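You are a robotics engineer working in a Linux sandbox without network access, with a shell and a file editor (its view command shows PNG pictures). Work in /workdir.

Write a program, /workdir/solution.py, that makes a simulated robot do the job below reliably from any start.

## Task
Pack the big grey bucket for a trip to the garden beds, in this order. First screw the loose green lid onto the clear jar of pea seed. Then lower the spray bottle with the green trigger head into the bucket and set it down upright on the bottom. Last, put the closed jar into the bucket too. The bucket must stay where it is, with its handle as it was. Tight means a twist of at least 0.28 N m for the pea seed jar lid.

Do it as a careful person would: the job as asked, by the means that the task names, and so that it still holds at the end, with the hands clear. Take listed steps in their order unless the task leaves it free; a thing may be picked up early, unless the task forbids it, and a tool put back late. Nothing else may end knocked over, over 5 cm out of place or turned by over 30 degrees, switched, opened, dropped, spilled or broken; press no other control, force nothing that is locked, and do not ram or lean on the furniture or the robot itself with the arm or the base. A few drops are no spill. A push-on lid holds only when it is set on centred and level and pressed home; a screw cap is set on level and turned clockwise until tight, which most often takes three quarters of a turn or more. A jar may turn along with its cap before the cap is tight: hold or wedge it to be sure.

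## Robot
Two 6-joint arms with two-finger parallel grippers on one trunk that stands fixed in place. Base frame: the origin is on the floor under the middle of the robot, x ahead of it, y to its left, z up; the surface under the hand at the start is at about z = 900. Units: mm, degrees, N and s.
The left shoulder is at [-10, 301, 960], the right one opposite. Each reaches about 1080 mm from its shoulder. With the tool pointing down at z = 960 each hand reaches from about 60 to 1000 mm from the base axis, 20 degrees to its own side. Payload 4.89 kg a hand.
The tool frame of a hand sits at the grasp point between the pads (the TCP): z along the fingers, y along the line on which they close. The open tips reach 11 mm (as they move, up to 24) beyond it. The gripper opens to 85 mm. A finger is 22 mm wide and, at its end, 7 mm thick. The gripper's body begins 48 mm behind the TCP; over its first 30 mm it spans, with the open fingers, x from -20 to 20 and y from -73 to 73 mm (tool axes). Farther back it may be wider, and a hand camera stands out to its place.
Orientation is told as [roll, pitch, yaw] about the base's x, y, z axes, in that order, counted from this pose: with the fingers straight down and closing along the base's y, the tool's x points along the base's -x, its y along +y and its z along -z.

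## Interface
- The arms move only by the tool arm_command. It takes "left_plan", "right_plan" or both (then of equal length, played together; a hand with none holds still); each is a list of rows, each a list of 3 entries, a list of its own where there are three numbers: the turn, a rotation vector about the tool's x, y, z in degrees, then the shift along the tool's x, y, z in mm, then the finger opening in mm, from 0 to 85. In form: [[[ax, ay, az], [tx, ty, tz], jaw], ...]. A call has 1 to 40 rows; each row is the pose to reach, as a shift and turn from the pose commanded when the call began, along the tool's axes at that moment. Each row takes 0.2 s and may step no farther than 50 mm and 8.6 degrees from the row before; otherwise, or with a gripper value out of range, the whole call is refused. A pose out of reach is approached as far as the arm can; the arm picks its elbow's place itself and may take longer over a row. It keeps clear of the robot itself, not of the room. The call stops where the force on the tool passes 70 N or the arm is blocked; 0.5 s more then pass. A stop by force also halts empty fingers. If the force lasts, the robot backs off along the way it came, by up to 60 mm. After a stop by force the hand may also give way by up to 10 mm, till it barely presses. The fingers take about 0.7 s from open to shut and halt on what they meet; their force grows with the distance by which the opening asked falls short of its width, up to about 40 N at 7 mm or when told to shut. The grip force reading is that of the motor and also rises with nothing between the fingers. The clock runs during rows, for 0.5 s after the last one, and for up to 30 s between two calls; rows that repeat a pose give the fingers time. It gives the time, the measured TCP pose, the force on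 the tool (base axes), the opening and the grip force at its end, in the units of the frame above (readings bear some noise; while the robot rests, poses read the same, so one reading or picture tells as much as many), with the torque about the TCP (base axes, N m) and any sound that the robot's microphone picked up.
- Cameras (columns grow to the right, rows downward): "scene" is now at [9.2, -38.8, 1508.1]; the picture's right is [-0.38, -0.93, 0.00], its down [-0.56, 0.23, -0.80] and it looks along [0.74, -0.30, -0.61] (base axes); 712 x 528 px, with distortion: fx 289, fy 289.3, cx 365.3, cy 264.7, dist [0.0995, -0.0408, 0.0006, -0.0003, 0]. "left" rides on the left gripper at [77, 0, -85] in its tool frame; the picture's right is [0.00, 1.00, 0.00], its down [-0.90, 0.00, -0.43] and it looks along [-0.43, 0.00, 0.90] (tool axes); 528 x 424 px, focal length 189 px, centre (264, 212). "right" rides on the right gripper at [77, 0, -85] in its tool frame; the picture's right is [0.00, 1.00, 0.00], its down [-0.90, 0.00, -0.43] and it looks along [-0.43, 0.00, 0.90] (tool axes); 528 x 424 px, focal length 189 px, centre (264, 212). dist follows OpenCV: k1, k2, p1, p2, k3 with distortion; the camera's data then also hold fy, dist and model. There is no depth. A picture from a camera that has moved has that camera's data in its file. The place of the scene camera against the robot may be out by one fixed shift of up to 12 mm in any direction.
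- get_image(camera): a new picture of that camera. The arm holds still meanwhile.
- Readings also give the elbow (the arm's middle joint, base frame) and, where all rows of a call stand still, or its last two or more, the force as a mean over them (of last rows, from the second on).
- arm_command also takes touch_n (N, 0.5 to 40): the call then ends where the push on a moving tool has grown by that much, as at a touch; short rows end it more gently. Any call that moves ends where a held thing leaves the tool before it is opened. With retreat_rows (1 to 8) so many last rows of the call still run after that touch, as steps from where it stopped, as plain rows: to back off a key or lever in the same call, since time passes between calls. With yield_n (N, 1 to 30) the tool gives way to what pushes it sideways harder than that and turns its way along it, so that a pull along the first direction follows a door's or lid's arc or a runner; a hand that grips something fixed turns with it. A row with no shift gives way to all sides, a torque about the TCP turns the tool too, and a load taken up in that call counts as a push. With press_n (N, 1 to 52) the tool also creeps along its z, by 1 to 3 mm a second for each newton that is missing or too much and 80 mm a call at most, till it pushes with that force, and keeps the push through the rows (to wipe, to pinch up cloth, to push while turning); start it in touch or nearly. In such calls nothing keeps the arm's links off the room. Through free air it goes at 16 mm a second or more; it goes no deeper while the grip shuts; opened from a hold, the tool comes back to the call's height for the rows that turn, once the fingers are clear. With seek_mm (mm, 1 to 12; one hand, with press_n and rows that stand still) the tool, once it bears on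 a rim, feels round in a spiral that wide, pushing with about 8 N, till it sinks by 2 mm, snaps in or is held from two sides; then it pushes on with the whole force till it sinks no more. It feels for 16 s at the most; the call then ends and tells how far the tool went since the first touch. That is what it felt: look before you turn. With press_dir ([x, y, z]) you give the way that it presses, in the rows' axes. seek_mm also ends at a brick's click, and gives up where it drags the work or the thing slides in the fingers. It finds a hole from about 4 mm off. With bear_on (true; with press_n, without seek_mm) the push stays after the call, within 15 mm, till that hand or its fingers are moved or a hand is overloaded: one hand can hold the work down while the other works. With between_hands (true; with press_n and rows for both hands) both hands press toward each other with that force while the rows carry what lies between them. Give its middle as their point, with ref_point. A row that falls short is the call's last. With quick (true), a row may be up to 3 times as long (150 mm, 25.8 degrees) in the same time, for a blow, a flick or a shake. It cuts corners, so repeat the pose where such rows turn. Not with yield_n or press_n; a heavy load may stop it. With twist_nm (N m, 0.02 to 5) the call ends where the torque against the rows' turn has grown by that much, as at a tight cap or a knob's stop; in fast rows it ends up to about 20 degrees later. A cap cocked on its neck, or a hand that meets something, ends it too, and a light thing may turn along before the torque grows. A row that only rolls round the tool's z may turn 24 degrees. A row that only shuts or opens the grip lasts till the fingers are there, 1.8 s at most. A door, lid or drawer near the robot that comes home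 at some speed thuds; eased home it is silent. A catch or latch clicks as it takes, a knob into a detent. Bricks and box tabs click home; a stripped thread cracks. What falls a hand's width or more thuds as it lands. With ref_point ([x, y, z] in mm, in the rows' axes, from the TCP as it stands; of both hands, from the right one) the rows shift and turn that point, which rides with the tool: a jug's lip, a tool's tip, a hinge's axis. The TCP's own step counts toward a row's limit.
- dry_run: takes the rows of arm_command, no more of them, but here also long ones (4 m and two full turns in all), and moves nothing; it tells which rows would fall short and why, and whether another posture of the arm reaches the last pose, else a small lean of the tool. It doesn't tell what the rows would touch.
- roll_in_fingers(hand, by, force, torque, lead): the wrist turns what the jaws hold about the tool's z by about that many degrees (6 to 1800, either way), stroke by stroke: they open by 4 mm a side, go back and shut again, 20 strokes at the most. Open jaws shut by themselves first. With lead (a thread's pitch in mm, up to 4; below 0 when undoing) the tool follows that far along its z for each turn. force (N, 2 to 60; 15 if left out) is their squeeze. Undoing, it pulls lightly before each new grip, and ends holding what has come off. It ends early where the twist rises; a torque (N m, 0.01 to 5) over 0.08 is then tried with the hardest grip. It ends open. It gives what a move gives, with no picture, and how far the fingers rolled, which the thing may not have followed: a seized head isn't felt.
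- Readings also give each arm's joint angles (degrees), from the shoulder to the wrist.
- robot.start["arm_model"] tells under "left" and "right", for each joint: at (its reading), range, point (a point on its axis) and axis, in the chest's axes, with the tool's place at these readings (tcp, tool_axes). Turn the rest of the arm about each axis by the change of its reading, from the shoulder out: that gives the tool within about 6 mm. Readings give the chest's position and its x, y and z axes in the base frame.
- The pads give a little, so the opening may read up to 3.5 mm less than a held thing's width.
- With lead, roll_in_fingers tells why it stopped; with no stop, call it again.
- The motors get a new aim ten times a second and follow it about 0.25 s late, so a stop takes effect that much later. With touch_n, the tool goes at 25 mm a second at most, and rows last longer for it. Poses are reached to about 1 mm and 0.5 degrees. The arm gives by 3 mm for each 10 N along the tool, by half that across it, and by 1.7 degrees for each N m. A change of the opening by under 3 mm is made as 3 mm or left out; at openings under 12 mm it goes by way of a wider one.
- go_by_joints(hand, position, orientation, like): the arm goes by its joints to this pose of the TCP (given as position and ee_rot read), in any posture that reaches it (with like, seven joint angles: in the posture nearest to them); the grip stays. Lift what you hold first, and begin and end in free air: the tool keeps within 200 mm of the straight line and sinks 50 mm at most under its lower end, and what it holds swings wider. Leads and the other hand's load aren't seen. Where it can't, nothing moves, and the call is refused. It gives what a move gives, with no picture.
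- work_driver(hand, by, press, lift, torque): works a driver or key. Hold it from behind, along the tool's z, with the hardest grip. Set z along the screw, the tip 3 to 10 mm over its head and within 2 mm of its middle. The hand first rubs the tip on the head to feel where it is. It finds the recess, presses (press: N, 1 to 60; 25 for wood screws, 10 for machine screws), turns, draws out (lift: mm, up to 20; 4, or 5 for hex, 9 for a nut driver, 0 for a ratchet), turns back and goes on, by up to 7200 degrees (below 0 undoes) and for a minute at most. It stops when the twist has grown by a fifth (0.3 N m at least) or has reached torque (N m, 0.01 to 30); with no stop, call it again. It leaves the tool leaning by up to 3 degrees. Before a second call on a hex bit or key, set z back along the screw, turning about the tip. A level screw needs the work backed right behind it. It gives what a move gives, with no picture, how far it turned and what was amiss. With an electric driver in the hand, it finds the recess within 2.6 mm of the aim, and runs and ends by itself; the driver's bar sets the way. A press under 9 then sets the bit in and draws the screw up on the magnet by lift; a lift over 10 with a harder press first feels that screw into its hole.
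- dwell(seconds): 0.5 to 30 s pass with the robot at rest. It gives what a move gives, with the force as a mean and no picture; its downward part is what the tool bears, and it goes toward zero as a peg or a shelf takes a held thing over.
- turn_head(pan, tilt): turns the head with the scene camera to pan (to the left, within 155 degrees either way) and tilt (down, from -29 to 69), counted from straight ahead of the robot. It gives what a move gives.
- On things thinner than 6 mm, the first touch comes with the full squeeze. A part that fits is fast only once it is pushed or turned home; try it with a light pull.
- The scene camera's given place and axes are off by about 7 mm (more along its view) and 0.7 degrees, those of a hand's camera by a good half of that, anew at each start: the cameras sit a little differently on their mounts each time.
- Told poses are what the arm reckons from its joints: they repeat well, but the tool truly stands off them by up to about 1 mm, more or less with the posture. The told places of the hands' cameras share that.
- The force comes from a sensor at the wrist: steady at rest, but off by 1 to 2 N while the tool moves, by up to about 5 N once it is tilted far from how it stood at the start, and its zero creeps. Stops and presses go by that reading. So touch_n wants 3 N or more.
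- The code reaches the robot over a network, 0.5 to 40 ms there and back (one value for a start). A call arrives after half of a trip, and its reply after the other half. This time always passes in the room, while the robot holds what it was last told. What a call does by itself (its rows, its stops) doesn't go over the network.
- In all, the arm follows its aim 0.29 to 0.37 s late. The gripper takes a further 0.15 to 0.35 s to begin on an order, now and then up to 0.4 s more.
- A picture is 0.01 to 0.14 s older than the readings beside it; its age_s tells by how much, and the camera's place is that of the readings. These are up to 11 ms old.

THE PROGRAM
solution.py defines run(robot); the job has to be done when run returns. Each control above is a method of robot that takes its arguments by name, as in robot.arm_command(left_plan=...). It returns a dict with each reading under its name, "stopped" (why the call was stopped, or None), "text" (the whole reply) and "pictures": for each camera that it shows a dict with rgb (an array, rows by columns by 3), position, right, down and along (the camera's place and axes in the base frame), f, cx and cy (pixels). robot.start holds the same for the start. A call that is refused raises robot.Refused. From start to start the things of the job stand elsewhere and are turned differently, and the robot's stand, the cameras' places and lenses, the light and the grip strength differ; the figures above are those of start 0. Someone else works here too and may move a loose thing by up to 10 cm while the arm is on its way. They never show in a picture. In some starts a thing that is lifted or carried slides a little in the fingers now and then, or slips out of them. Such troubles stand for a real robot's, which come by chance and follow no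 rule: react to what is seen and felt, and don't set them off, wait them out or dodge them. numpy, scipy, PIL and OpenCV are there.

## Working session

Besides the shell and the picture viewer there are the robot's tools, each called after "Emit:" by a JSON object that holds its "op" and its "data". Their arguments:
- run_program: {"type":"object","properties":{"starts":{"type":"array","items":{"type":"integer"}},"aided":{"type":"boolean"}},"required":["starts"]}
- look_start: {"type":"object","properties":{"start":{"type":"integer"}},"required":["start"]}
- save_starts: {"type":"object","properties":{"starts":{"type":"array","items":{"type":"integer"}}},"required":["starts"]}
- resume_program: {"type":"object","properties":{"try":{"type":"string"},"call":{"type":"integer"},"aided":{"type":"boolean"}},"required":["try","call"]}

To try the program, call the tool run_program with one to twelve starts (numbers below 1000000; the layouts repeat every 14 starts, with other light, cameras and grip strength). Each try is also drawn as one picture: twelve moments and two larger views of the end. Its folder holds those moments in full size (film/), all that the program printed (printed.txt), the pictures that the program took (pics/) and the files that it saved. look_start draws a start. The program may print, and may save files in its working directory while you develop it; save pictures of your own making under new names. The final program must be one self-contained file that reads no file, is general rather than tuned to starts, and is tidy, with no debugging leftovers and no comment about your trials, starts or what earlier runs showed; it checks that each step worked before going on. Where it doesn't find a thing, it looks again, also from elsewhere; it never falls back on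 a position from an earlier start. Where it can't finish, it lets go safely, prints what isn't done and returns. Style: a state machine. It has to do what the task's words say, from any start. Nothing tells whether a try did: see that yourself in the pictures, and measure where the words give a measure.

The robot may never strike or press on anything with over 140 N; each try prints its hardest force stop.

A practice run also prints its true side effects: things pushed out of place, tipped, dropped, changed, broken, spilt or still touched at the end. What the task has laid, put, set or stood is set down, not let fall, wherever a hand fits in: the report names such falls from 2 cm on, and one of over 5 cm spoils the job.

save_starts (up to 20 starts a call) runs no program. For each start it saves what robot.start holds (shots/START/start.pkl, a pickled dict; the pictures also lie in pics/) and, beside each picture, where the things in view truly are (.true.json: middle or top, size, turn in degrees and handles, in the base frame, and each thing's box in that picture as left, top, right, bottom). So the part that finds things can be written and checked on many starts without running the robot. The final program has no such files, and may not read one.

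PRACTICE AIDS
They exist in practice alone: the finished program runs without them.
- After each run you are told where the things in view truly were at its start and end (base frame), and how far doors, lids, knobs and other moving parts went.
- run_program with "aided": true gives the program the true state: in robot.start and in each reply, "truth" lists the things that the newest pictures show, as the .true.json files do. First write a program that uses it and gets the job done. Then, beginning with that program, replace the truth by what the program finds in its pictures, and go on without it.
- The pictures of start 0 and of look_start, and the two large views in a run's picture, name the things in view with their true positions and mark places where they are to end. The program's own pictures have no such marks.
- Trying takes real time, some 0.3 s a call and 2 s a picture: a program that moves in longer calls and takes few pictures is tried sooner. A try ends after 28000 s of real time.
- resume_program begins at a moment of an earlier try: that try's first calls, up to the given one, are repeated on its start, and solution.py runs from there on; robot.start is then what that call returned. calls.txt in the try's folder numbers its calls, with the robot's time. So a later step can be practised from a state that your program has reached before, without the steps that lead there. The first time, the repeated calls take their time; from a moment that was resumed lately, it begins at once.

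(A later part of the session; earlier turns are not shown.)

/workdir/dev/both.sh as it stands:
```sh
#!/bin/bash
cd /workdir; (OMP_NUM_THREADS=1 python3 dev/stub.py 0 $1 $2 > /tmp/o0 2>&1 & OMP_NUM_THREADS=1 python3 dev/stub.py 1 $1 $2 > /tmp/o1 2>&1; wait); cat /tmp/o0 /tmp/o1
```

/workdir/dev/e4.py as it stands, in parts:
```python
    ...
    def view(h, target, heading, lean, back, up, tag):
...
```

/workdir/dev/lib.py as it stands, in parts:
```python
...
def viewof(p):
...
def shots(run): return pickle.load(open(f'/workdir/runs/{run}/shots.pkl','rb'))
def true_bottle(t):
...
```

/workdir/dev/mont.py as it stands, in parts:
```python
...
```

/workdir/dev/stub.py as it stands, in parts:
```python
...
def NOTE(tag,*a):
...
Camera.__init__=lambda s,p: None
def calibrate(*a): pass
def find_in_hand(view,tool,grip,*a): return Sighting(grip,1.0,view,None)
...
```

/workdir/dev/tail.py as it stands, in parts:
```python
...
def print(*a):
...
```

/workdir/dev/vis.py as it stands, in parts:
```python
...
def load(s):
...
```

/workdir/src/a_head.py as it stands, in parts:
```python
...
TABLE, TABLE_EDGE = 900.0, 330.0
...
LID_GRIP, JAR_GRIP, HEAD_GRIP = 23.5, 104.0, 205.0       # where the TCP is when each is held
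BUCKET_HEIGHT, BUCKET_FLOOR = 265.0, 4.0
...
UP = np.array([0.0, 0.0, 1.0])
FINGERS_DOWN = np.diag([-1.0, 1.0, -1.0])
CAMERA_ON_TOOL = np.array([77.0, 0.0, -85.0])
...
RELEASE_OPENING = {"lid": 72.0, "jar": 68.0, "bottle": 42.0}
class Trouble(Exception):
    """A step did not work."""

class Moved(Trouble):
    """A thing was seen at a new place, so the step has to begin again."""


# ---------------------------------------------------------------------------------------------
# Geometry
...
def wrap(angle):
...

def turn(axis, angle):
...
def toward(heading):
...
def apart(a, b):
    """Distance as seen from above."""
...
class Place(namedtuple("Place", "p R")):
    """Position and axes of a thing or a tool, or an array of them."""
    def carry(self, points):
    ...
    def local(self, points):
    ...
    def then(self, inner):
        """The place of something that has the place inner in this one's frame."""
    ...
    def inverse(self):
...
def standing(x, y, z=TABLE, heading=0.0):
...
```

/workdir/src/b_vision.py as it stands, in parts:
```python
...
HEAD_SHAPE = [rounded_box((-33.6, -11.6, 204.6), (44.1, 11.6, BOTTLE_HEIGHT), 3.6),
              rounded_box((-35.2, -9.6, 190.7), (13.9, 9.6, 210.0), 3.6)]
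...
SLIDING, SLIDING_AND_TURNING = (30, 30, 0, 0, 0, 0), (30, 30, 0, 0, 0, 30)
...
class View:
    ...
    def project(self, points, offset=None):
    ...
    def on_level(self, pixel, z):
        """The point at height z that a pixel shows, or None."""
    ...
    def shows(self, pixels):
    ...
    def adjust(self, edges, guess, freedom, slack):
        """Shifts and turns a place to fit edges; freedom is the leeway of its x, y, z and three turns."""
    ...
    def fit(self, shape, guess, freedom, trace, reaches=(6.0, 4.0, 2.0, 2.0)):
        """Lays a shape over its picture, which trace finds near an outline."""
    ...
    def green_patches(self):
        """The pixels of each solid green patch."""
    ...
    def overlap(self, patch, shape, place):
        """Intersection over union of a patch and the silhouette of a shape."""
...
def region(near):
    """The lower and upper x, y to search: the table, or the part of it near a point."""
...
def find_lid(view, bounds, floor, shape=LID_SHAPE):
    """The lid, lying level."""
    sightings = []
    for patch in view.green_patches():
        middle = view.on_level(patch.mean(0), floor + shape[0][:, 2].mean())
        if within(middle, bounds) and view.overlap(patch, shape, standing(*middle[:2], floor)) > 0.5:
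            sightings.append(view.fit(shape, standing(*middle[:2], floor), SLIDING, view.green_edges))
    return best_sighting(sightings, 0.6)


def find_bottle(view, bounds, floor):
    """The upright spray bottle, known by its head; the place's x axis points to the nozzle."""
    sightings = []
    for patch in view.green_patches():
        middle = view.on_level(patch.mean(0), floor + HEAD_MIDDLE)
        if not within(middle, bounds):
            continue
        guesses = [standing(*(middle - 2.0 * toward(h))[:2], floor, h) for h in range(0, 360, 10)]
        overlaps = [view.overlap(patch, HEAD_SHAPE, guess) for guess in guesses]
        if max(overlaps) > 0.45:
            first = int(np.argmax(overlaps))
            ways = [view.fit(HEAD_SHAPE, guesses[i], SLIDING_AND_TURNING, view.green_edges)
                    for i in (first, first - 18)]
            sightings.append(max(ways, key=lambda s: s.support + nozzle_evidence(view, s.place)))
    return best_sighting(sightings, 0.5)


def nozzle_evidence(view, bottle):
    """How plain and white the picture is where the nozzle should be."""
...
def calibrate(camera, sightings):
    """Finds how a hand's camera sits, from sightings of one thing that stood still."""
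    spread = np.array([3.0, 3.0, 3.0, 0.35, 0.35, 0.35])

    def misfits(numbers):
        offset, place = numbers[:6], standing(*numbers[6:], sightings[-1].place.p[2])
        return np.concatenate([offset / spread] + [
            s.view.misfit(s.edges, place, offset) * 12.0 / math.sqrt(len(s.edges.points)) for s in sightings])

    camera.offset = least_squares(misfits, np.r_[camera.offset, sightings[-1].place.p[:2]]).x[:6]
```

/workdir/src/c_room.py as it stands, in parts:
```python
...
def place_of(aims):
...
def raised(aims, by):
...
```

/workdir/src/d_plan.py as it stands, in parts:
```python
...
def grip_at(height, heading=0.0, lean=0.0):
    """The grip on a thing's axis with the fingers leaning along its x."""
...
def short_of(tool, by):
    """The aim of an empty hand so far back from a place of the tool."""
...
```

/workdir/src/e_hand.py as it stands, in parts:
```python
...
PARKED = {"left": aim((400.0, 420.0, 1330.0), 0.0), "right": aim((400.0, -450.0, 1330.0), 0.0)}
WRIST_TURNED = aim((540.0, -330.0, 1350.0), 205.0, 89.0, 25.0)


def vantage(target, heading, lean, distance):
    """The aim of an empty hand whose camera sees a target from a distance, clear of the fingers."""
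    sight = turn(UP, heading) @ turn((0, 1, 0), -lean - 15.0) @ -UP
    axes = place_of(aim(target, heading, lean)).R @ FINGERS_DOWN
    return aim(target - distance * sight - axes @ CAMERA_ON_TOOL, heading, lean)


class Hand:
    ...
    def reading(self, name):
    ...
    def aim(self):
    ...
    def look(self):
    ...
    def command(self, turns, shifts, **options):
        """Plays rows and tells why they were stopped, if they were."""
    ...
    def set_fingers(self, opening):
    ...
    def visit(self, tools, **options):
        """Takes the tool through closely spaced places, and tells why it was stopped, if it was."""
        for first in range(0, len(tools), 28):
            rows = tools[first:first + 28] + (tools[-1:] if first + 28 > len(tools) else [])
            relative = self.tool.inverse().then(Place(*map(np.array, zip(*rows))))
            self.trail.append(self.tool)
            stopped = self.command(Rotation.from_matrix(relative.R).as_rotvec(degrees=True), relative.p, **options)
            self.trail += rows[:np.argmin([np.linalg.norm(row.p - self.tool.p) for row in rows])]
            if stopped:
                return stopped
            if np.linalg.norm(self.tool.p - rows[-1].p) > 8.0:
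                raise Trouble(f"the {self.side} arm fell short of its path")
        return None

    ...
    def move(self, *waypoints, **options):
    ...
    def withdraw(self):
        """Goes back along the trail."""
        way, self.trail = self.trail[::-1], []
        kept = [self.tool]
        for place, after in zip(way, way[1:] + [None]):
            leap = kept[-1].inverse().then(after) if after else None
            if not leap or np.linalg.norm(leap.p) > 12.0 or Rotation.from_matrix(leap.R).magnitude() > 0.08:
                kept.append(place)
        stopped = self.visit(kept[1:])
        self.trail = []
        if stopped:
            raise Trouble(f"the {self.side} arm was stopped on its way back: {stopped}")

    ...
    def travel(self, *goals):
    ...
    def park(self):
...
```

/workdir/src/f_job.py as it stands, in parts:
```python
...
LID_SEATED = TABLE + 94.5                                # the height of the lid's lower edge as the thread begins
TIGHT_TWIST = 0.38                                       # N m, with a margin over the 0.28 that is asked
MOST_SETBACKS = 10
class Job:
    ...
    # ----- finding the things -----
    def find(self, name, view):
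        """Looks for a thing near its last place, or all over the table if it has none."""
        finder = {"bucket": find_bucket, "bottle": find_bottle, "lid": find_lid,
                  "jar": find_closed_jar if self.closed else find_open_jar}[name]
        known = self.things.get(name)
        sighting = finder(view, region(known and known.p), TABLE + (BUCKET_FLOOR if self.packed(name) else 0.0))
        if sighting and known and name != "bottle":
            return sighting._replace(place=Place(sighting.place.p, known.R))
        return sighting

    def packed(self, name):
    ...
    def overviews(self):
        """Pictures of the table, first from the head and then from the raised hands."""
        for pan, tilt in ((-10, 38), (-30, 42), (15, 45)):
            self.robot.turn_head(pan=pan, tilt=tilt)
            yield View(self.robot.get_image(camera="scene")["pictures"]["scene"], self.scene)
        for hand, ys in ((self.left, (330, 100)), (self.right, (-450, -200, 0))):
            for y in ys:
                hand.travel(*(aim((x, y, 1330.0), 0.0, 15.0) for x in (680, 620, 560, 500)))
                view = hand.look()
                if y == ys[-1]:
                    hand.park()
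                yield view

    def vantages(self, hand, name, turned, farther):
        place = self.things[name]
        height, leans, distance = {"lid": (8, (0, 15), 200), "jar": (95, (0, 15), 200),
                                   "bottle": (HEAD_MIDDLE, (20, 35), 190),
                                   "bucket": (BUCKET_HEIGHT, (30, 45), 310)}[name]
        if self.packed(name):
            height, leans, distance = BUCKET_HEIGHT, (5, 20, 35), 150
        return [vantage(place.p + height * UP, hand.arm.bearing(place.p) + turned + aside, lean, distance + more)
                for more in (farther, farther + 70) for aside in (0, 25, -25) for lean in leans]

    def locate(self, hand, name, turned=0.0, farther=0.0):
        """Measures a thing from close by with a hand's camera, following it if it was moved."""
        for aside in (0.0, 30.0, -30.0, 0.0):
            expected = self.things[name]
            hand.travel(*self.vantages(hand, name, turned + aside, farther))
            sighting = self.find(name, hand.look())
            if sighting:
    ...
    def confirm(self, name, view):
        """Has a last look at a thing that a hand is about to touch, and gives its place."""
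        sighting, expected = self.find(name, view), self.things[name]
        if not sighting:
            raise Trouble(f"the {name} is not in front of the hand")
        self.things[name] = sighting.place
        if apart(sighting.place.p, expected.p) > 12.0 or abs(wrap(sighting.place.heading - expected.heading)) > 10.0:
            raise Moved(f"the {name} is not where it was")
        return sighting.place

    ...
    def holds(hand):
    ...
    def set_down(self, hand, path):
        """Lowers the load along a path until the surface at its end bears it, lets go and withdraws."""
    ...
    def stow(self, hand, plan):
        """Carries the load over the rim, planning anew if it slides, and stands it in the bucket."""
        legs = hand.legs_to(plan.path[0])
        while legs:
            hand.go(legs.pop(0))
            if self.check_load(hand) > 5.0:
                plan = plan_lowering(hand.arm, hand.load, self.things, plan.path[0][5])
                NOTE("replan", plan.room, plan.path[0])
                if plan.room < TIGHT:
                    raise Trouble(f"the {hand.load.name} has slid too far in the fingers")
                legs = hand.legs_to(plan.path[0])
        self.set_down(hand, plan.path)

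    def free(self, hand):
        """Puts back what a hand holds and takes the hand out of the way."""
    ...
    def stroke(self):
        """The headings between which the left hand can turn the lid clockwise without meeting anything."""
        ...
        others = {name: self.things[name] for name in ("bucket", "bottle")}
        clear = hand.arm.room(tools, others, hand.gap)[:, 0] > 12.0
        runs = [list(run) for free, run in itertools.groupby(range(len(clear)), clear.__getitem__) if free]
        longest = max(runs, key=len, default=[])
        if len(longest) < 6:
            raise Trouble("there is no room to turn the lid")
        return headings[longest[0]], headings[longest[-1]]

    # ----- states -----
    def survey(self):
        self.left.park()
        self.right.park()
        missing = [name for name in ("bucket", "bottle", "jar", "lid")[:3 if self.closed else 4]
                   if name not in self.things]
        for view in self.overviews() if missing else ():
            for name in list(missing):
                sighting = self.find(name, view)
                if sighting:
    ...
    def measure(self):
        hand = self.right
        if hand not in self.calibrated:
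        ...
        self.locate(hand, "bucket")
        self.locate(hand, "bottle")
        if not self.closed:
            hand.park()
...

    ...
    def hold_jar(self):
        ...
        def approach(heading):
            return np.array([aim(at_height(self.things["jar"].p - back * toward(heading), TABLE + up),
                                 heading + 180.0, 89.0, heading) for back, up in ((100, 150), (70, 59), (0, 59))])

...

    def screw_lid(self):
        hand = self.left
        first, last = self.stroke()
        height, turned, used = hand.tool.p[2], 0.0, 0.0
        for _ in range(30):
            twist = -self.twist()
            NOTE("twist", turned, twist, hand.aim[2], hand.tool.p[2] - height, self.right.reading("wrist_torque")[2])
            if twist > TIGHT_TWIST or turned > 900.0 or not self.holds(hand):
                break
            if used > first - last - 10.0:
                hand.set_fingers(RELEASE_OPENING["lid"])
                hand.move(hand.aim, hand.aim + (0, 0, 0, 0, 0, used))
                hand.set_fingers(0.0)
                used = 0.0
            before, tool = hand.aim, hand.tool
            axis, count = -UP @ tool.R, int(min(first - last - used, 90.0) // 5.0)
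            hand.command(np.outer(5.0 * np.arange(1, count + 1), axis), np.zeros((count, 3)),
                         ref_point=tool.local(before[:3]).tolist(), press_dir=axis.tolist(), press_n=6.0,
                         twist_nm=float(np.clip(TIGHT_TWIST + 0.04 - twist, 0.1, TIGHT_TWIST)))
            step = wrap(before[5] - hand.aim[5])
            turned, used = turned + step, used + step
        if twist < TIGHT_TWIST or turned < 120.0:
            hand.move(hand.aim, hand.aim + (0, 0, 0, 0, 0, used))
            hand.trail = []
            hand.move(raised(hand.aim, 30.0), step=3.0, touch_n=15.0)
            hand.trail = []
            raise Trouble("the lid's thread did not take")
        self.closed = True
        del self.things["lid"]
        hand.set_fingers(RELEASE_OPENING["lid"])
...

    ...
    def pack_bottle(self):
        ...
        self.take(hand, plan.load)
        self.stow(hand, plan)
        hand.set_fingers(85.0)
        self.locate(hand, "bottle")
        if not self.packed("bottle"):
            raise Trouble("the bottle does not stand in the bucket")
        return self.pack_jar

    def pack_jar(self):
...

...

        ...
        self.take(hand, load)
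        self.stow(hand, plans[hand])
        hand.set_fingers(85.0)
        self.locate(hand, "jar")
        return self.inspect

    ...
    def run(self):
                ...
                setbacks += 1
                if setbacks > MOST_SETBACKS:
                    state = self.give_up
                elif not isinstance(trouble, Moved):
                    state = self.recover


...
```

```bash
cd /workdir && cat runs/015_start23/log.txt | cut -c1-200 | head -40; echo; cat runs/015_start25/log.txt | cut -c1-200 | sed -n 30,80p
```

```text
== survey #0 t=0.0
   [0] bucket [778.  -81.8   0. ] sup 0.90 err [4.  6.2 0. ]
   [0] bottle [ 878.9 -520.1  -58.3] sup 0.97 err [18.2  5.4 -0.3]
   [0] jar [ 538.8 -113.     0. ] sup 1.00 err [16.8  5.   0. ]
   [0] lid [566.5 235.5   0. ] sup 0.98 
== measure #4 t=6.2
   [1] jar [ 522.9 -121.3    0. ] sup 1.00 err [ 0.9 -3.3  0. ]
   [2] jar [ 523.6 -117.4    0. ] sup 1.00 err [1.6 0.6 0. ]
   [3] jar [ 523.3 -120.1    0. ] sup 1.00 err [ 1.3 -2.1  0. ]
   [4] jar [ 520.3 -119.     0. ] sup 0.91 err [-1.7 -1.   0. ]
   [5] bucket [771.1 -90.7   0. ] sup 0.78 err [-2.9 -2.7  0. ]
   [6] bottle [ 860.7 -524.9  -58.3] sup 0.80 err [-0.   0.6 -0.3]
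   [7] jar [ 522.9 -131.2    0. ] sup 1.00 err [  0.9 -13.2   0. ]
   [8] jar [ 534.4 -116.7    0. ] sup 1.00 err [12.4  1.3  0. ]
   [9] jar [ 522.8 -130.3    0. ] sup 0.96 err [  0.8 -12.3   0. ]
   [10] jar [ 512.3 -116.4    0. ] sup 1.00 err [-9.7  1.6  0. ]
   [11] jar [ 522.9 -131.1    0. ] sup 1.00 err [  0.9 -13.1   0. ]
   [12] jar [ 534.1 -116.8    0. ] sup 1.00 err [12.1  1.2  0. ]
   [13] jar [ 523.  -130.5    0. ] sup 0.99 err [  1.  -12.5   0. ]
   [14] jar [ 511.9 -116.5    0. ] sup 1.00 err [-10.1   1.5   0. ]
measure: the jar does not keep its place
== recover #42 t=101.0
== survey #47 t=113.1
   [15] bottle [ 879.1 -520.1  -58.2] sup 1.00 err [18.4  5.4 -0.2]
   [15] jar [ 539.  -113.7    0. ] sup 0.94 err [17.   4.3  0. ]
   [15] lid [566.6 235.5   0. ] sup 0.98 err [16.6  5.5  0. ]
== measure #49 t=114.1
   [16] bucket [773.  -89.4   0. ] sup 0.79 err [-1.  -1.4  0. ]
   [17] bottle [ 861.  -525.   -58.4] sup 0.83 err [ 0.3  0.5 -0.4]
   [18] jar [ 523.  -131.5    0. ] sup 1.00 err [  1.  -13.5   0. ]
   [19] jar [ 533.5 -117.2    0. ] sup 1.00 err [11.5  0.8  0. ]
   [20] jar [ 523.  -130.4    0. ] sup 0.98 err [  1.  -12.4   0. ]
   [21] jar [ 511.9 -116.4    0. ] sup 1.00 err [-10.1   1.6   0. ]
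   [22] jar [ 522.8 -131.     0. ] sup 1.00 err [  0.8 -13.    0. ]
   [23] jar [ 533.7 -117.2    0. ] sup 0.99 err [11.7  0.8  0. ]
   [24] jar [ 522.9 -130.3    0. ] sup 0.96 err [  0.9 -12.3   0. ]
   [25] jar [ 511.8 -116.5    0. ] sup 1.00 err [-10.2   1.5   0. ]
measure: the jar does not keep its place
== recover #76 t=178.2
== survey #81 t=190.3

   [18] in hand lid gap 57.5 F 30.0 [0.1 0.  0.9] believed [ 434.7  -75.3 1016.4   -0.2    0.4  124. ] seen [ 434.7  -75.1 1016.1    0.9    1.2  124. ] sup 0.82 true [ 435.  -74. 1015.   34.    2.]
   #61 arm_command ['stopped in row 12 (left hand): the force on the tool changed by as much as was asked; the commanded ']
   seat stopped in row 12 (left hand): the force on the tool changed [435.1 -75.4 994.8   0.   -0.2 124.1] [ 0.4 -0.1  2.1]
== screw_lid #61 t=128.0
   twist 0.00 -0.00 994.78 0.00 0.23
   twist 89.70 -0.06 993.98 -0.80 0.20
   twist 179.70 -0.05 992.68 -2.10 0.15
   #64 arm_command ['stopped in row 17 (left hand): the torque grew by the amount asked; the commanded pose is now the me']
   twist 262.10 0.32 991.98 -2.80 0.55
   #69 arm_command ['stopped in row 2 (left hand): the torque grew by the amount asked; the commanded pose is now the mea']
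   twist 263.30 0.50 991.68 -3.10 0.73
== leave_jar #71 t=161.5
== measure #83 t=190.4
   [19] bucket [675.2 -88.    0. ] sup 0.86 err [-3.8 -1.   0. ]
   [20] bottle [ 768.8 -439.3   79.4] sup 0.96 err [-0.3  0.5  0.4]
== pack_bottle #88 t=198.5
   [21] bottle [ 769.2 -439.2   79. ] sup 0.97 err [0.1 0.6 0. ]
   plan 13.99 [ 605.1  -89.4 1191.     0.    -0.    28.2] [  0.    0.  205.    0.  -17.3   0. ]
   [22] bottle [ 769.1 -438.5 -100.7] sup 0.60 err [   0.     1.3 -179.7]
pack_bottle: the bottle is not where it was
== pack_bottle #93 t=212.3
   [23] bottle [ 769.1 -439.1   79. ] sup 0.98 err [-0.   0.7  0. ]
   plan 13.99 [ 605.1  -89.4 1191.     0.    -0.    28.2] [  0.    0.  205.    0.  -17.3   0. ]
   [24] bottle [ 768.9 -438.4 -100.6] sup 0.59 err [  -0.2    1.5 -179.6]
pack_bottle: the bottle is not where it was
== pack_bottle #98 t=230.2
   [25] bottle [ 769.1 -439.1   79.1] sup 0.96 err [-0.   0.8  0.1]
   plan 13.99 [ 605.1  -89.4 1191.     0.    -0.    28.2] [  0.    0.  205.    0.  -17.3   0. ]
   [26] bottle [ 768.9 -437.1 -101.7] sup 0.68 err [ -0.2   2.7 179.3]
pack_bottle: the bottle is not where it was
== pack_bottle #103 t=247.6
   [27] bottle [ 769.  -438.9   79.1] sup 0.97 err [-0.1  0.9  0.1]
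   plan 13.99 [ 605.1  -89.4 1191.     0.    -0.    28.2] [  0.    0.  205.    0.  -17.3   0. ]
   [28] bottle [ 769.  -438.3 -100.7] sup 0.59 err [  -0.1    1.5 -179.7]
pack_bottle: the bottle is not where it was
== pack_bottle #108 t=265.6
   [29] bottle [ 769.2 -439.2   78.8] sup 0.97 err [ 0.1  0.6 -0.2]
   plan 13.99 [ 605.1  -89.4 1191.     0.    -0.    28.2] [  0.    0.  205.    0.  -17.3   0. ]
   [30] bottle [ 768.9 -438.5 -100.8] sup 0.58 err [  -0.2    1.3 -179.8]
pack_bottle: the bottle is not where it was
== pack_bottle #113 t=283.0
   [31] bottle [ 769.3 -439.4   78.9] sup 0.97 err [ 0.2  0.4 -0.1]
   plan 13.99 [ 605.1  -89.4 1191.     0.    -0.    28.2] [  0.    0.  205.    0.  -17.3   0. ]
   [32] bottle [ 769.  -438.6 -100.8] sup 0.61 err [  -0.1    1.2 -179.8]
pack_bottle: the bottle is not where it was
== pack_bottle #118 t=300.5
   [33] bottle [ 768.9 -439.1   78.9] sup 0.97 err [-0.2  0.7 -0.1]
   plan 13.99 [ 605.1  -89.4 1191.     0.    -0.    28.2] [  0.    0.  205.    0.  -17.3   0. ]
   [34] bottle [ 768.8 -438.6 -100.5] sup 0.63 err [  -0.3    1.2 -179.5]
pack_bottle: the bottle is not where it was
== pack_bottle #123 t=318.2
```

```bash
cd /workdir && cat > /tmp/w.py <<'E'
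exec(open('/workdir/dev/lib.py').read())
import os
for run in sorted(os.listdir('runs')):
    if not run.startswith(('014','015')) or not os.path.exists(f'runs/{run}/shots.pkl'): continue
    out=[];seen=set()
    for i,p in enumerate(shots(run)):
        t=p['truth'].get('bottle')
        if not t or p['load'] and p['load'][0]: continue
        if p['state'] not in('survey','measure','pack_bottle','inspect'): continue
        B=true_bottle(t); v=viewof(p); floor=B.p[2]
        px=v.project(B.carry(np.array([[0,0,212.]])))
        if not v.shows(px)[0]: continue
        d=np.linalg.norm(v.eye().p-B.p-212*UP)
        if p['cam']!='scene' and d>260: continue
        for patch in v.green_patches()[:]:
            middle=v.on_level(patch.mean(0),floor+HEAD_MIDDLE)
            if middle is None or apart(middle,B.p)>60: continue
            guesses=[standing(*(middle-2*toward(h))[:2],floor,h) for h in range(0,360,10)]
            ov=[v.overlap(patch,HEAD_SHAPE,g) for g in guesses]
            if max(ov)<0.45: continue
            f=int(np.argmax(ov)); ways=[v.fit(HEAD_SHAPE,guesses[k],SLIDING_AND_TURNING,v.green_edges) for k in (f,f-18)]
            ways.sort(key=lambda s:abs(wrap(s.place.heading-B.heading)))
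            key=(p['state'],round(d,-1))
            if key not in seen:
                seen.add(key); out.append(f"{p['state'][:4]}{d:.0f}:{ways[0].support-ways[1].support:+.2f}{nozzle_evidence(v,ways[0].place)-nozzle_evidence(v,ways[1].place):+.2f}")
            break
    print(run,' '.join(out),flush=True)
E
python3 /tmp/w.py
```

```text
014_start1 surv745:+0.36+0.52 meas198:+0.37+0.00 meas184:+0.38+0.00 pack185:+0.33+0.00 pack152:+0.07+0.03 surv942:+0.00+0.42 surv955:-0.85+0.41
014_start2 surv760:+0.44+0.36 meas192:+0.36+0.19 pack186:+0.32+0.23 pack152:+0.00+0.19 pack183:+0.11+0.63 insp186:+0.09+0.65
014_start4 surv1014:+0.06+0.10 meas194:+0.54+0.04 meas196:+0.37+0.00 pack195:+0.34+0.00 pack162:+0.25-0.14 insp200:+0.03+0.10
015_start14 surv1028:+0.07+0.64 meas187:+0.24+0.77 pack189:+0.34+0.84 pack160:-0.00+0.18 insp194:+0.19+0.72
015_start15 surv745:+0.38+0.62 meas180:+0.39+0.01 pack182:+0.32+0.00 pack156:+0.19+0.39 surv953:+0.27+0.11
015_start17 surv839:+0.20+0.74 meas179:+0.26+0.61 meas188:+0.30+0.60 pack187:+0.44+0.62 pack156:+0.00+0.00 insp192:-0.13+0.36
015_start19 surv717:+0.31+0.00 meas188:+0.32+0.00 pack185:+0.31+0.00 pack151:+0.00+0.00 insp184:+0.04+0.29
015_start20 surv681:+0.30+0.07 meas184:+0.07+0.03 meas187:+0.07+0.14 pack187:+0.34+0.00 pack155:-0.06+0.05 insp194:+0.18+0.65
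015_start21 surv945:+0.24+0.72 meas198:+0.11+0.08 meas187:+0.09+0.00 pack190:+0.33+0.53 pack160:+0.00+0.00 insp189:+0.10+0.12
015_start22 surv847:+0.32+0.00 meas182:+0.35+0.00 pack181:+0.31+0.03 pack148:+0.00+0.01 insp179:+0.05+0.21
015_start23 surv1063:+0.29+0.32 meas186:+0.15+0.83
015_start24 surv712:+0.38+0.05 meas190:+0.04+0.21 pack195:+0.33+0.15 pack164:-0.00+0.05 insp193:+0.04+0.19
015_start25 surv951:+0.31+0.83 meas207:+0.29+0.09 meas194:+0.28+0.00 pack194:+0.31+0.00 pack163:+0.22-0.41
015_start26 surv875:+0.25+0.18 meas169:+0.06+0.04 meas189:+0.07+0.16 pack188:+0.39+0.00 pack154:+0.00+0.00 insp190:-0.02+0.11
015_start27 surv803:+0.33+0.00 meas192:+0.34+0.00 pack191:+0.32+0.00 pack158:-0.01+0.00 insp187:-0.03+0.02
```

```bash
cd /workdir && cp -r src src_v15 && python3 - <<'E'
import re
def sub(path, old, new, count=1):
    s=open(path).read(); assert s.count(old)>=1,(path,old); open(path,'w').write(s.replace(old,new) if count==0 else s.replace(old,new,count))
# G
sub('src/a_head.py','''

class Moved(Trouble):
    """A thing was seen at a new place, so the step has to begin again."""
''','')
# D
sub('src/b_vision.py','''def find_bottle(view, bounds, floor):
    """The upright spray bottle, known by its head; the place's x axis points to the nozzle."""''',
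'''def find_bottle(view, bounds, floor, heading=None):
    """The upright spray bottle, known by its head. Its x axis points to the nozzle, whose side may be known."""''')
sub('src/b_vision.py','''            ways = [view.fit(HEAD_SHAPE, guesses[i], SLIDING_AND_TURNING, view.green_edges)
                    for i in (first, first - 18)]
''','''            ways = [view.fit(HEAD_SHAPE, guess, SLIDING_AND_TURNING, view.green_edges)
                    for guess in (guesses[first], guesses[first - 18])
                    if heading is None or abs(wrap(guess.heading - heading)) < 91.0]
''')
# C
sub('src/b_vision.py','''    """Finds how a hand's camera sits, from sightings of one thing that stood still."""''',
'''    """Finds how a hand's camera sits from sightings of one thing, and tells whether they then agree."""''')
sub('src/b_vision.py','''    camera.offset = least_squares(misfits, np.r_[camera.offset, sightings[-1].place.p[:2]]).x[:6]''',
'''    camera.offset = least_squares(misfits, np.r_[camera.offset, sightings[-1].place.p[:2]]).x[:6]
    places = [s.view.adjust(s.edges, s.place, SLIDING, 4.0) for s in sightings]
    if max(apart(place.p, places[-1].p) for place in places) > 2.5:
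        camera.offset = np.zeros(6)
        return None
    return places[-1]''')
sub('src/b_vision.py','''    """Finds how a hand's camera sits from sightings of one thing, and tells whether they then agree."""''',
'''    """Finds how a hand's camera sits from sightings of one thing. Gives its place, or None if it did not keep it."""''')
# A
sub('src/e_hand.py','''            self.trail += rows[:np.argmin([np.linalg.norm(row.p - self.tool.p) for row in rows])]
''','''            self.trail += rows[:np.argmin([np.linalg.norm(row.p - self.tool.p) for row in rows])] + [self.tool]
''')
sub('src/e_hand.py','''        """Goes back along the trail."""
        way, self.trail = self.trail[::-1], []
        kept = [self.tool]
''','''        """Goes back along the trail, which is shifted as far as the tool has been since."""
        kept = [self.tool]
        way = [self.tool.then(self.trail[-1].inverse()).then(place) for place in reversed(self.trail)]
''')
sub('src/e_hand.py','''WRIST_TURNED = aim((540.0, -330.0, 1350.0), 205.0, 89.0, 25.0)


def vantage(target, heading, lean, distance):
    """The aim of an empty hand whose camera sees a target from a distance, clear of the fingers."""
    sight = turn(UP, heading) @ turn((0, 1, 0), -lean - 15.0) @ -UP
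    axes = place_of(aim(target, heading, lean)).R @ FINGERS_DOWN
    return aim(target - distance * sight - axes @ CAMERA_ON_TOOL, heading, lean)
''','''LEVEL_LEAN = 87.0                                        # of a hand that holds the jar from the side
WRIST_TURNED = aim((540.0, -330.0, 1350.0), 205.0, LEVEL_LEAN, 25.0)


def camera_at(point, *angles):
    """The aim of an empty hand that brings its camera to a point."""
    return aim(point - place_of(aim(point, *angles)).R @ FINGERS_DOWN @ CAMERA_ON_TOOL, *angles)


def vantage(target, heading, lean, distance):
    """The aim of an empty hand whose camera sees a target from a distance, clear of the fingers."""
    sight = turn(UP, heading) @ turn((0, 1, 0), -lean - 15.0) @ -UP
    return camera_at(target - distance * sight, heading, lean)
''')
sub('src/f_job.py','heading + 180.0, 89.0, heading)','heading + 180.0, LEVEL_LEAN, heading)')
sub('src/f_job.py','''    def find(self, name, view):
        """Looks for a thing near its last place, or all over the table if it has none."""
        finder = {"bucket": find_bucket, "bottle": find_bottle, "lid": find_lid,
                  "jar": find_closed_jar if self.closed else find_open_jar}[name]
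        known = self.things.get(name)
        sighting = finder(view, region(known and known.p), TABLE + (BUCKET_FLOOR if self.packed(name) else 0.0))
        if sighting and known and name != "bottle":
            return sighting._replace(place=Place(sighting.place.p, known.R))
        return sighting
''','''    def find(self, name, view, unturned=False):
        """Looks for a thing near its last place, or all over the table if it has none."""
        known = self.things.get(name)
        bounds, floor = region(known and known.p), TABLE + (BUCKET_FLOOR if self.packed(name) else 0.0)
        if name == "bottle":
            return find_bottle(view, bounds, floor, known.heading if unturned or self.packed(name) else None)
        finder = {"bucket": find_bucket, "lid": find_lid, "jar": find_closed_jar if self.closed else find_open_jar}[name]
        sighting = finder(view, bounds, floor)
        return sighting._replace(place=Place(sighting.place.p, known.R)) if sighting and known else sighting
''')
sub('src/f_job.py','''                    hand.park()
                yield view

    def vantages(self, hand, name, turned, farther):
        place = self.things[name]
''','''                    hand.park()
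                yield view
        if "bucket" in self.things:
            self.right.travel(*self.lookouts(self.right, 0.0))
            yield self.right.look()

    def lookouts(self, hand, aside):
        """Aims from which a hand's camera sees down into the bucket."""
        middle = self.things["bucket"].p
        bearing = hand.arm.bearing(middle)
        eye = middle + (BUCKET_HEIGHT + 150.0) * UP + aside * toward(bearing + 90.0)
        return [camera_at(eye, bearing + turned, lean, bearing)
                for turned, lean in ((0, 0), (60, 15), (-60, 15), (130, 20), (-130, 20), (130, 35), (-130, 35))]

    def vantages(self, hand, name, turned, farther):
        if self.packed(name):
            return self.lookouts(hand, turned)
        place = self.things[name]
''')
sub('src/f_job.py','''        if self.packed(name):
            height, leans, distance = BUCKET_HEIGHT, (5, 20, 35), 150
''','')
sub('src/f_job.py','''        sighting, expected = self.find(name, view), self.things[name]''','''        sighting, expected = self.find(name, view, unturned=True), self.things[name]''')
sub('src/f_job.py','''            raise Moved(f"the {name} is not where it was")''','''            raise Trouble(f"the {name} is not where it was")''')
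sub('src/f_job.py','''        sightings = []
        for turned, farther in ((0, 60), (100, -40), (0, -40), (-100, 20)) * 2:
            latest = self.locate(hand, "jar", turned, farther)
            sightings = [s for s in sightings if apart(s.place.p, latest.place.p) < 15.0] + [latest]
            if len(sightings) == 4:
                calibrate(hand.camera, sightings)
                self.things["jar"] = latest.view.adjust(latest.edges, latest.place, SLIDING, 4.0)
                self.calibrated.add(hand)
                return
        raise Trouble("the jar does not keep its place")
''','''        place = calibrate(hand.camera, [self.locate(hand, "jar", turned, farther)
                                        for turned, farther in ((0, 60), (100, -40), (0, -40), (-100, 20))])
        if not place:
            raise Trouble("the jar did not keep its place")
        self.things["jar"] = place
        self.calibrated.add(hand)
''')
sub('src/f_job.py','''        self.set_down(hand, plan.path)

    def free''','''        name = hand.load.name
        self.set_down(hand, plan.path)
        hand.set_fingers(85.0)
        sighting = self.find(name, hand.look()) or self.locate(hand, name)
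        self.things[name] = sighting.place
        if not self.packed(name):
            raise Trouble(f"the {name} does not stand in the bucket")

    def free''')
sub('src/f_job.py','''        self.stow(hand, plan)
        hand.set_fingers(85.0)
        self.locate(hand, "bottle")
        if not self.packed("bottle"):
            raise Trouble("the bottle does not stand in the bucket")
''','''        self.stow(hand, plan)
''')
sub('src/f_job.py','''        self.stow(hand, plans[hand])
        hand.set_fingers(85.0)
        self.locate(hand, "jar")
''','''        self.stow(hand, plans[hand])
''')
sub('src/f_job.py','''                if setbacks > MOST_SETBACKS:
                    state = self.give_up
                elif not isinstance(trouble, Moved):
                    state = self.recover
''','''                state = self.recover if setbacks <= MOST_SETBACKS else self.give_up
''')
s=open('src/f_job.py').read()
a=s.index('    def screw_lid(self):'); b=s.index('        self.closed = True\n')
s=s[:a]+'''    def screw_lid(self):
        hand = self.left
        if np.linalg.norm(hand.load.grip.p - LID_GRIP * UP) > 3.0:
            self.regrip_lid(0.0)
        first, last = self.stroke()
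        turned, used, stalls, twist = 0.0, 0.0, 0, 0.0
        while twist < TIGHT_TWIST and stalls < 3 and turned < 900.0:
            if used > first - last - 10.0:
                self.regrip_lid(used)
                used = 0.0
            before, tool = hand.aim, hand.tool
            axis, count = -UP @ tool.R, int(min(first - last - used, 90.0) // 5.0)
            stopped = hand.command(np.outer(5.0 * np.arange(1, count + 1), axis), np.zeros((count, 3)),
                                   ref_point=tool.local(before[:3]).tolist(), press_dir=axis.tolist(), press_n=6.0,
                                   twist_nm=max(TIGHT_TWIST + 0.06 - twist, 0.1))
            step, twist = wrap(before[5] - hand.aim[5]), -self.twist()
            turned, used, stalls = turned + step, used + step, stalls + 1 if step < 8.0 and stopped else 0
            NOTE("twist", turned, twist, hand.aim[2], stalls, self.right.reading("wrist_torque")[2])
            if not self.holds(hand):
                raise Trouble("the lid slipped out of the fingers")
        if not 120.0 < turned < 900.0:
            hand.move(hand.aim, hand.aim + (0, 0, 0, 0, 0, used))
            hand.trail = []
            hand.move(raised(hand.aim, 30.0), step=3.0, touch_n=15.0)
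            hand.trail = []
            raise Trouble("the lid's thread did not take")
'''+s[b:]
s=s.replace('''    # ----- states -----
''','''    def regrip_lid(self, back):
        """Lets go of the seated lid and grips it afresh, squarely and so far anticlockwise."""
        hand, lid = self.left, self.left.aim
        hand.set_fingers(RELEASE_OPENING["lid"])
        hand.load = Load("lid", grip_at(LID_GRIP, short_of(hand.load.grip, 0.0)[5]))
        hand.move(lid, lid + (0, 0, 0, 0, 0, back))
        hand.set_fingers(0.0)

    # ----- states -----
''')
s=s.replace('TIGHT_TWIST = 0.38 ','TIGHT_TWIST = 0.36 ')
s=s.replace('''        self.locate(hand, "bottle")
        if not self.closed:''','''        if not self.packed("bottle"):
            self.locate(hand, "bottle")
        if not self.closed:''')
open('src/f_job.py','w').write(s)
E
sed -i 's/^def calibrate(\*a): pass/def calibrate(c,S): return S[-1].place/' dev/stub.py
dev/build.sh dev && dev/both.sh 0 1
```

```text
1373 solution.py
0 0  calls 126 cpu 9 [[11.0], ['right', 9.6]] 
2 0  calls 131 cpu 9 [[13.7], ['right', 14.0]] 
4 0  calls 127 cpu 9 [[12.9], ['right', 14.9]] 
6 0  calls 133 cpu 9 [[13.5], ['right', 14.7]] 
8 0  calls 133 cpu 9 [[13.6], ['right', 14.0]] 
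10 0  calls 131 cpu 9 [[13.7], ['right', 14.2]] 
12 0  calls 140 cpu 9 [[13.9], ['right', 14.8]] 
1 0  calls 130 cpu 9 [[11.4], ['left', 14.6]] 
3 0  calls 150 cpu 10 [[14.0], ['right', 14.7]] 
5 0  calls 144 cpu 9 [[13.9], ['right', 14.2]] 
7 0  calls 140 cpu 9 [[12.1], ['right', 14.5]] 
9 0  calls 136 cpu 9 [[13.6], ['right', 14.2]] 
11 0  calls 139 cpu 9 [[13.8], ['right', 14.9]] 
13 0  calls 126 cpu 9 [[13.8], ['right', 14.1]] 
```

Emit:
{"op": "run_program", "data": {"starts": [14,15,23,25,60,61,62,63,64,65,66,67], "aided": true}}

```text
start 14: the program ran to its end; ended at 312 s after 132 calls; force stops 0; side effects: none; picture: runs/017_start14/film.png
truly, at the start (base frame, mm): pea seed jar middle [421.0, -9.0, 951.0], turned -154.0 degrees; plant mister middle [838.0, -470.0, 1012.0], turned -44.0 degrees; bucket middle [801.0, -117.0, 1032.0], turned -8.0 degrees
truly, at the end (base frame, mm): pea seed jar middle [817.0, -62.0, 955.0], turned -107.0 degrees; plant mister middle [756.0, -134.0, 1016.0], turned -30.0 degrees; bucket middle [801.0, -117.0, 1032.0], turned -8.0 degrees
truly, parts that move: bucket handle turns from 93 (shut) to -93 (open) degrees: 93 at the start, 93 to 93 on the way, 93 at the end; plant mister trigger turns from 0 (shut) to 20 (open) degrees: -0 at the start, -0 to -0 on the way, -0 at the end

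start 15: the program ran to its end; ended at 355 s after 138 calls; force stops 0; side effects: none; picture: runs/017_start15/film.png
truly, at the start (base frame, mm): pea seed jar middle [413.0, -43.0, 951.0], turned -114.0 degrees; plant mister middle [567.0, -329.0, 1012.0], turned 77.0 degrees; bucket middle [834.0, 75.0, 1032.0], turned -1.0 degrees; plant mister trigger middle [560.0, -360.0, 1078.0], turned to -0.0 degrees (shut 0.0, open 20.0)
truly, at the end (base frame, mm): pea seed jar middle [796.0, 41.0, 955.0], turned 113.0 degrees; plant mister middle [867.0, 117.0, 1016.0], turned -151.0 degrees; bucket middle [834.0, 75.0, 1032.0], turned -1.0 degrees
truly, parts that move: plant mister trigger turns from 0 (shut) to 20 (open) degrees: -0 at the start, -0 to -0 on the way, -0 at the end; bucket handle turns from 93 (shut) to -93 (open) degrees: 93 at the start, 93 to 93 on the way, 93 at the end

start 23: the program ran to its end; ended at 383 s after 164 calls; force stops 0; side effects: none; picture: runs/017_start23/film.png
truly, at the start (base frame, mm): pea seed jar middle [522.0, -118.0, 951.0], turned 119.0 degrees; plant mister middle [866.0, -534.0, 1012.0], turned 122.0 degrees; bucket middle [774.0, -88.0, 1032.0], turned 91.0 degrees
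truly, at the end (base frame, mm): pea seed jar middle [749.0, -44.0, 955.0], turned -148.0 degrees; plant mister middle [775.0, -137.0, 1016.0], turned 145.0 degrees; bucket middle [774.0, -88.0, 1032.0], turned 91.0 degrees
truly, parts that move: plant mister trigger turns from 0 (shut) to 20 (open) degrees: -0 at the start, -0 to -0 on the way, -0 at the end; wand valve turns from 0 (shut) to 90 (open) degrees: -0 at the start, -0 to -0 on the way, -0 at the end; bucket handle turns from 93 (shut) to -93 (open) degrees: 93 at the start, 93 to 93 on the way, 93 at the end

start 25: the program ran to its end; ended at 332 s after 141 calls; force stops 0; side effects: none; picture: runs/017_start25/film.png
truly, at the start (base frame, mm): pea seed jar middle [434.0, -73.0, 951.0], turned 4.0 degrees; plant mister middle [771.0, -430.0, 1012.0], turned -101.0 degrees; bucket middle [679.0, -87.0, 1032.0], turned 63.0 degrees
truly, at the end (base frame, mm): pea seed jar middle [629.0, -76.0, 955.0], turned 177.0 degrees; plant mister middle [720.0, -112.0, 1016.0], turned -156.0 degrees; bucket middle [679.0, -87.0, 1032.0], turned 63.0 degrees
truly, parts that move: bucket handle turns from 93 (shut) to -93 (open) degrees: 93 at the start, 93 to 93 on the way, 93 at the end; plant mister trigger turns from 0 (shut) to 20 (open) degrees: -0 at the start, -0 to -0 on the way, -0 at the end

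start 60: the program ran to its end; ended at 182 s after 83 calls; force stops 0; side effects: none; picture: runs/017_start60/film.png
truly, at the start (base frame, mm): pea seed jar middle [400.0, -33.0, 951.0], turned -38.0 degrees; plant mister middle [760.0, -568.0, 1012.0], turned -74.0 degrees; bucket middle [779.0, -114.0, 1032.0], turned 166.0 degrees
truly, at the end (base frame, mm): pea seed jar middle [414.0, -22.0, 951.0], turned -120.0 degrees; plant mister middle [760.0, -568.0, 1012.0], turned -74.0 degrees; bucket middle [779.0, -114.0, 1032.0], turned 166.0 degrees; pea seed jar lid middle [414.0, -22.0, 999.0], turned 43.0 degrees; bucket handle middle [812.0, 14.0, 1138.0], turned to 93.0 degrees (shut 93.0, open -93.0); plant mister trigger middle [752.0, -538.0, 1078.0], turned to -0.0 degrees (shut 0.0, open 20.0)
truly, parts that move: plant mister trigger turns from 0 (shut) to 20 (open) degrees: -0 at the start, -0 to -0 on the way, -0 at the end; bucket handle turns from 93 (shut) to -93 (open) degrees: 93 at the start, 93 to 93 on the way, 93 at the end

start 61: the program ran to its end; ended at 398 s after 169 calls; force stops 0; side effects: none; picture: runs/017_start61/film.png
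truly, at the start (base frame, mm): pea seed jar middle [557.0, 127.0, 951.0], turned -76.0 degrees; plant mister middle [517.0, -338.0, 1012.0], turned -111.0 degrees; bucket middle [774.0, 2.0, 1032.0], turned 0.0 degrees; plant mister trigger middle [528.0, -308.0, 1078.0], turned to -0.0 degrees (shut 0.0, open 20.0)
truly, at the end (base frame, mm): pea seed jar middle [732.0, -27.0, 955.0], turned 133.0 degrees; plant mister middle [824.0, 7.0, 1016.0], turned -122.0 degrees; bucket middle [774.0, 2.0, 1032.0], turned 0.0 degrees
truly, parts that move: plant mister trigger turns from 0 (shut) to 20 (open) degrees: -0 at the start, -0 to -0 on the way, -0 at the end; bucket handle turns from 93 (shut) to -93 (open) degrees: 93 at the start, 93 to 93 on the way, 93 at the end

start 62: the program ran to its end; ended at 313 s after 137 calls; force stops 0; side effects: none; picture: runs/017_start62/film.png
truly, at the start (base frame, mm): pea seed jar middle [488.0, 49.0, 951.0], turned 6.0 degrees; plant mister middle [502.0, -278.0, 1012.0], turned 50.0 degrees; bucket middle [763.0, 18.0, 1032.0], turned 38.0 degrees; plant mister trigger middle [482.0, -302.0, 1078.0], turned to -0.0 degrees (shut 0.0, open 20.0)
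truly, at the end (base frame, mm): pea seed jar middle [725.0, 50.0, 955.0], turned 112.0 degrees; plant mister middle [783.0, -28.0, 1016.0], turned 166.0 degrees; bucket middle [763.0, 18.0, 1032.0], turned 38.0 degrees
truly, parts that move: plant mister trigger turns from 0 (shut) to 20 (open) degrees: -0 at the start, -0 to -0 on the way, -0 at the end; bucket handle turns from 93 (shut) to -93 (open) degrees: 93 at the start, 93 to 93 on the way, 93 at the end

start 63: the program ran to its end; ended at 366 s after 146 calls; force stops 0; side effects: none; picture: runs/017_start63/film.png
truly, at the start (base frame, mm): pea seed jar middle [540.0, -66.0, 951.0], turned 50.0 degrees; plant mister middle [737.0, -463.0, 1012.0], turned -23.0 degrees; bucket middle [782.0, -72.0, 1032.0], turned -94.0 degrees; bucket handle middle [650.0, -63.0, 1138.0], turned to 93.0 degrees (shut 93.0, open -93.0)
truly, at the end (base frame, mm): pea seed jar middle [755.0, -117.0, 955.0], turned -129.0 degrees; plant mister middle [788.0, -23.0, 1016.0], turned -147.0 degrees; bucket middle [782.0, -72.0, 1032.0], turned -94.0 degrees
truly, parts that move: bucket handle turns from 93 (shut) to -93 (open) degrees: 93 at the start, 93 to 93 on the way, 93 at the end; plant mister trigger turns from 0 (shut) to 20 (open) degrees: -0 at the start, -0 to -0 on the way, -0 at the end

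start 64: the program ran to its end; ended at 335 s after 134 calls; force stops 0; side effects: none; picture: runs/017_start64/film.png
truly, at the start (base frame, mm): pea seed jar middle [388.0, -61.0, 951.0], turned 116.0 degrees; plant mister middle [659.0, -403.0, 1012.0], turned -132.0 degrees; bucket middle [841.0, -50.0, 1032.0], turned -90.0 degrees; bucket handle middle [708.0, -50.0, 1138.0], turned to 93.0 degrees (shut 93.0, open -93.0)
truly, at the end (base frame, mm): pea seed jar middle [791.0, -65.0, 955.0], turned -83.0 degrees; plant mister middle [889.0, -61.0, 1016.0], turned -139.0 degrees; bucket middle [841.0, -50.0, 1032.0], turned -90.0 degrees
truly, parts that move: bucket handle turns from 93 (shut) to -93 (open) degrees: 93 at the start, 93 to 93 on the way, 93 at the end; plant mister trigger turns from 0 (shut) to 20 (open) degrees: -0 at the start, -0 to -0 on the way, -0 at the end

start 65: the program ran to its end; ended at 341 s after 143 calls; force stops 0; side effects: none; picture: runs/017_start65/film.png
truly, at the start (base frame, mm): pea seed jar middle [522.0, -118.0, 951.0], turned 119.0 degrees; plant mister middle [866.0, -534.0, 1012.0], turned 122.0 degrees; bucket middle [774.0, -88.0, 1032.0], turned 91.0 degrees
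truly, at the end (base frame, mm): pea seed jar middle [743.0, -48.0, 955.0], turned -143.0 degrees; plant mister middle [776.0, -139.0, 1016.0], turned 148.0 degrees; bucket middle [774.0, -88.0, 1032.0], turned 91.0 degrees
truly, parts that move: bucket handle turns from 93 (shut) to -93 (open) degrees: 93 at the start, 93 to 93 on the way, 93 at the end; plant mister trigger turns from 0 (shut) to 20 (open) degrees: -0 at the start, -0 to -0 on the way, -0 at the end; wand valve turns from 0 (shut) to 90 (open) degrees: -0 at the start, -0 to -0 on the way, -0 at the end

start 66: the program ran to its end; ended at 417 s after 181 calls; force stops 0; side effects: none; picture: runs/017_start66/film.png
truly, at the start (base frame, mm): pea seed jar middle [452.0, -11.0, 951.0], turned 100.0 degrees; plant mister middle [514.0, -344.0, 1012.0], turned -146.0 degrees; bucket middle [739.0, 56.0, 1032.0], turned -83.0 degrees; bucket handle middle [607.0, 40.0, 1138.0], turned to 93.0 degrees (shut 93.0, open -93.0); plant mister trigger middle [540.0, -327.0, 1078.0], turned to -0.0 degrees (shut 0.0, open 20.0)
truly, at the end (base frame, mm): pea seed jar middle [691.0, 32.0, 955.0], turned 2.0 degrees; plant mister middle [788.0, 53.0, 1016.0], turned -132.0 degrees; bucket middle [739.0, 56.0, 1032.0], turned -83.0 degrees
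truly, parts that move: bucket handle turns from 93 (shut) to -93 (open) degrees: 93 at the start, 93 to 93 on the way, 93 at the end; plant mister trigger turns from 0 (shut) to 20 (open) degrees: -0 at the start, -0 to -0 on the way, -0 at the end

start 67: the program ran to its end; ended at 597 s after 291 calls; force stops 0; side effects: none; picture: runs/017_start67/film.png
truly, at the start (base frame, mm): pea seed jar middle [434.0, -73.0, 951.0], turned 4.0 degrees; plant mister middle [771.0, -430.0, 1012.0], turned -101.0 degrees; bucket middle [679.0, -87.0, 1032.0], turned 63.0 degrees
truly, at the end (base frame, mm): pea seed jar middle [500.0, 231.0, 934.0], turned -92.0 degrees; plant mister middle [771.0, -430.0, 1012.0], turned -101.0 degrees; bucket middle [679.0, -87.0, 1032.0], turned 63.0 degrees
truly, parts that move: bucket handle turns from 93 (shut) to -93 (open) degrees: 93 at the start, 93 to 93 on the way, 93 at the end; plant mister trigger turns from 0 (shut) to 20 (open) degrees: -0 at the start, -0 to -0 on the way, -0 at the end
```

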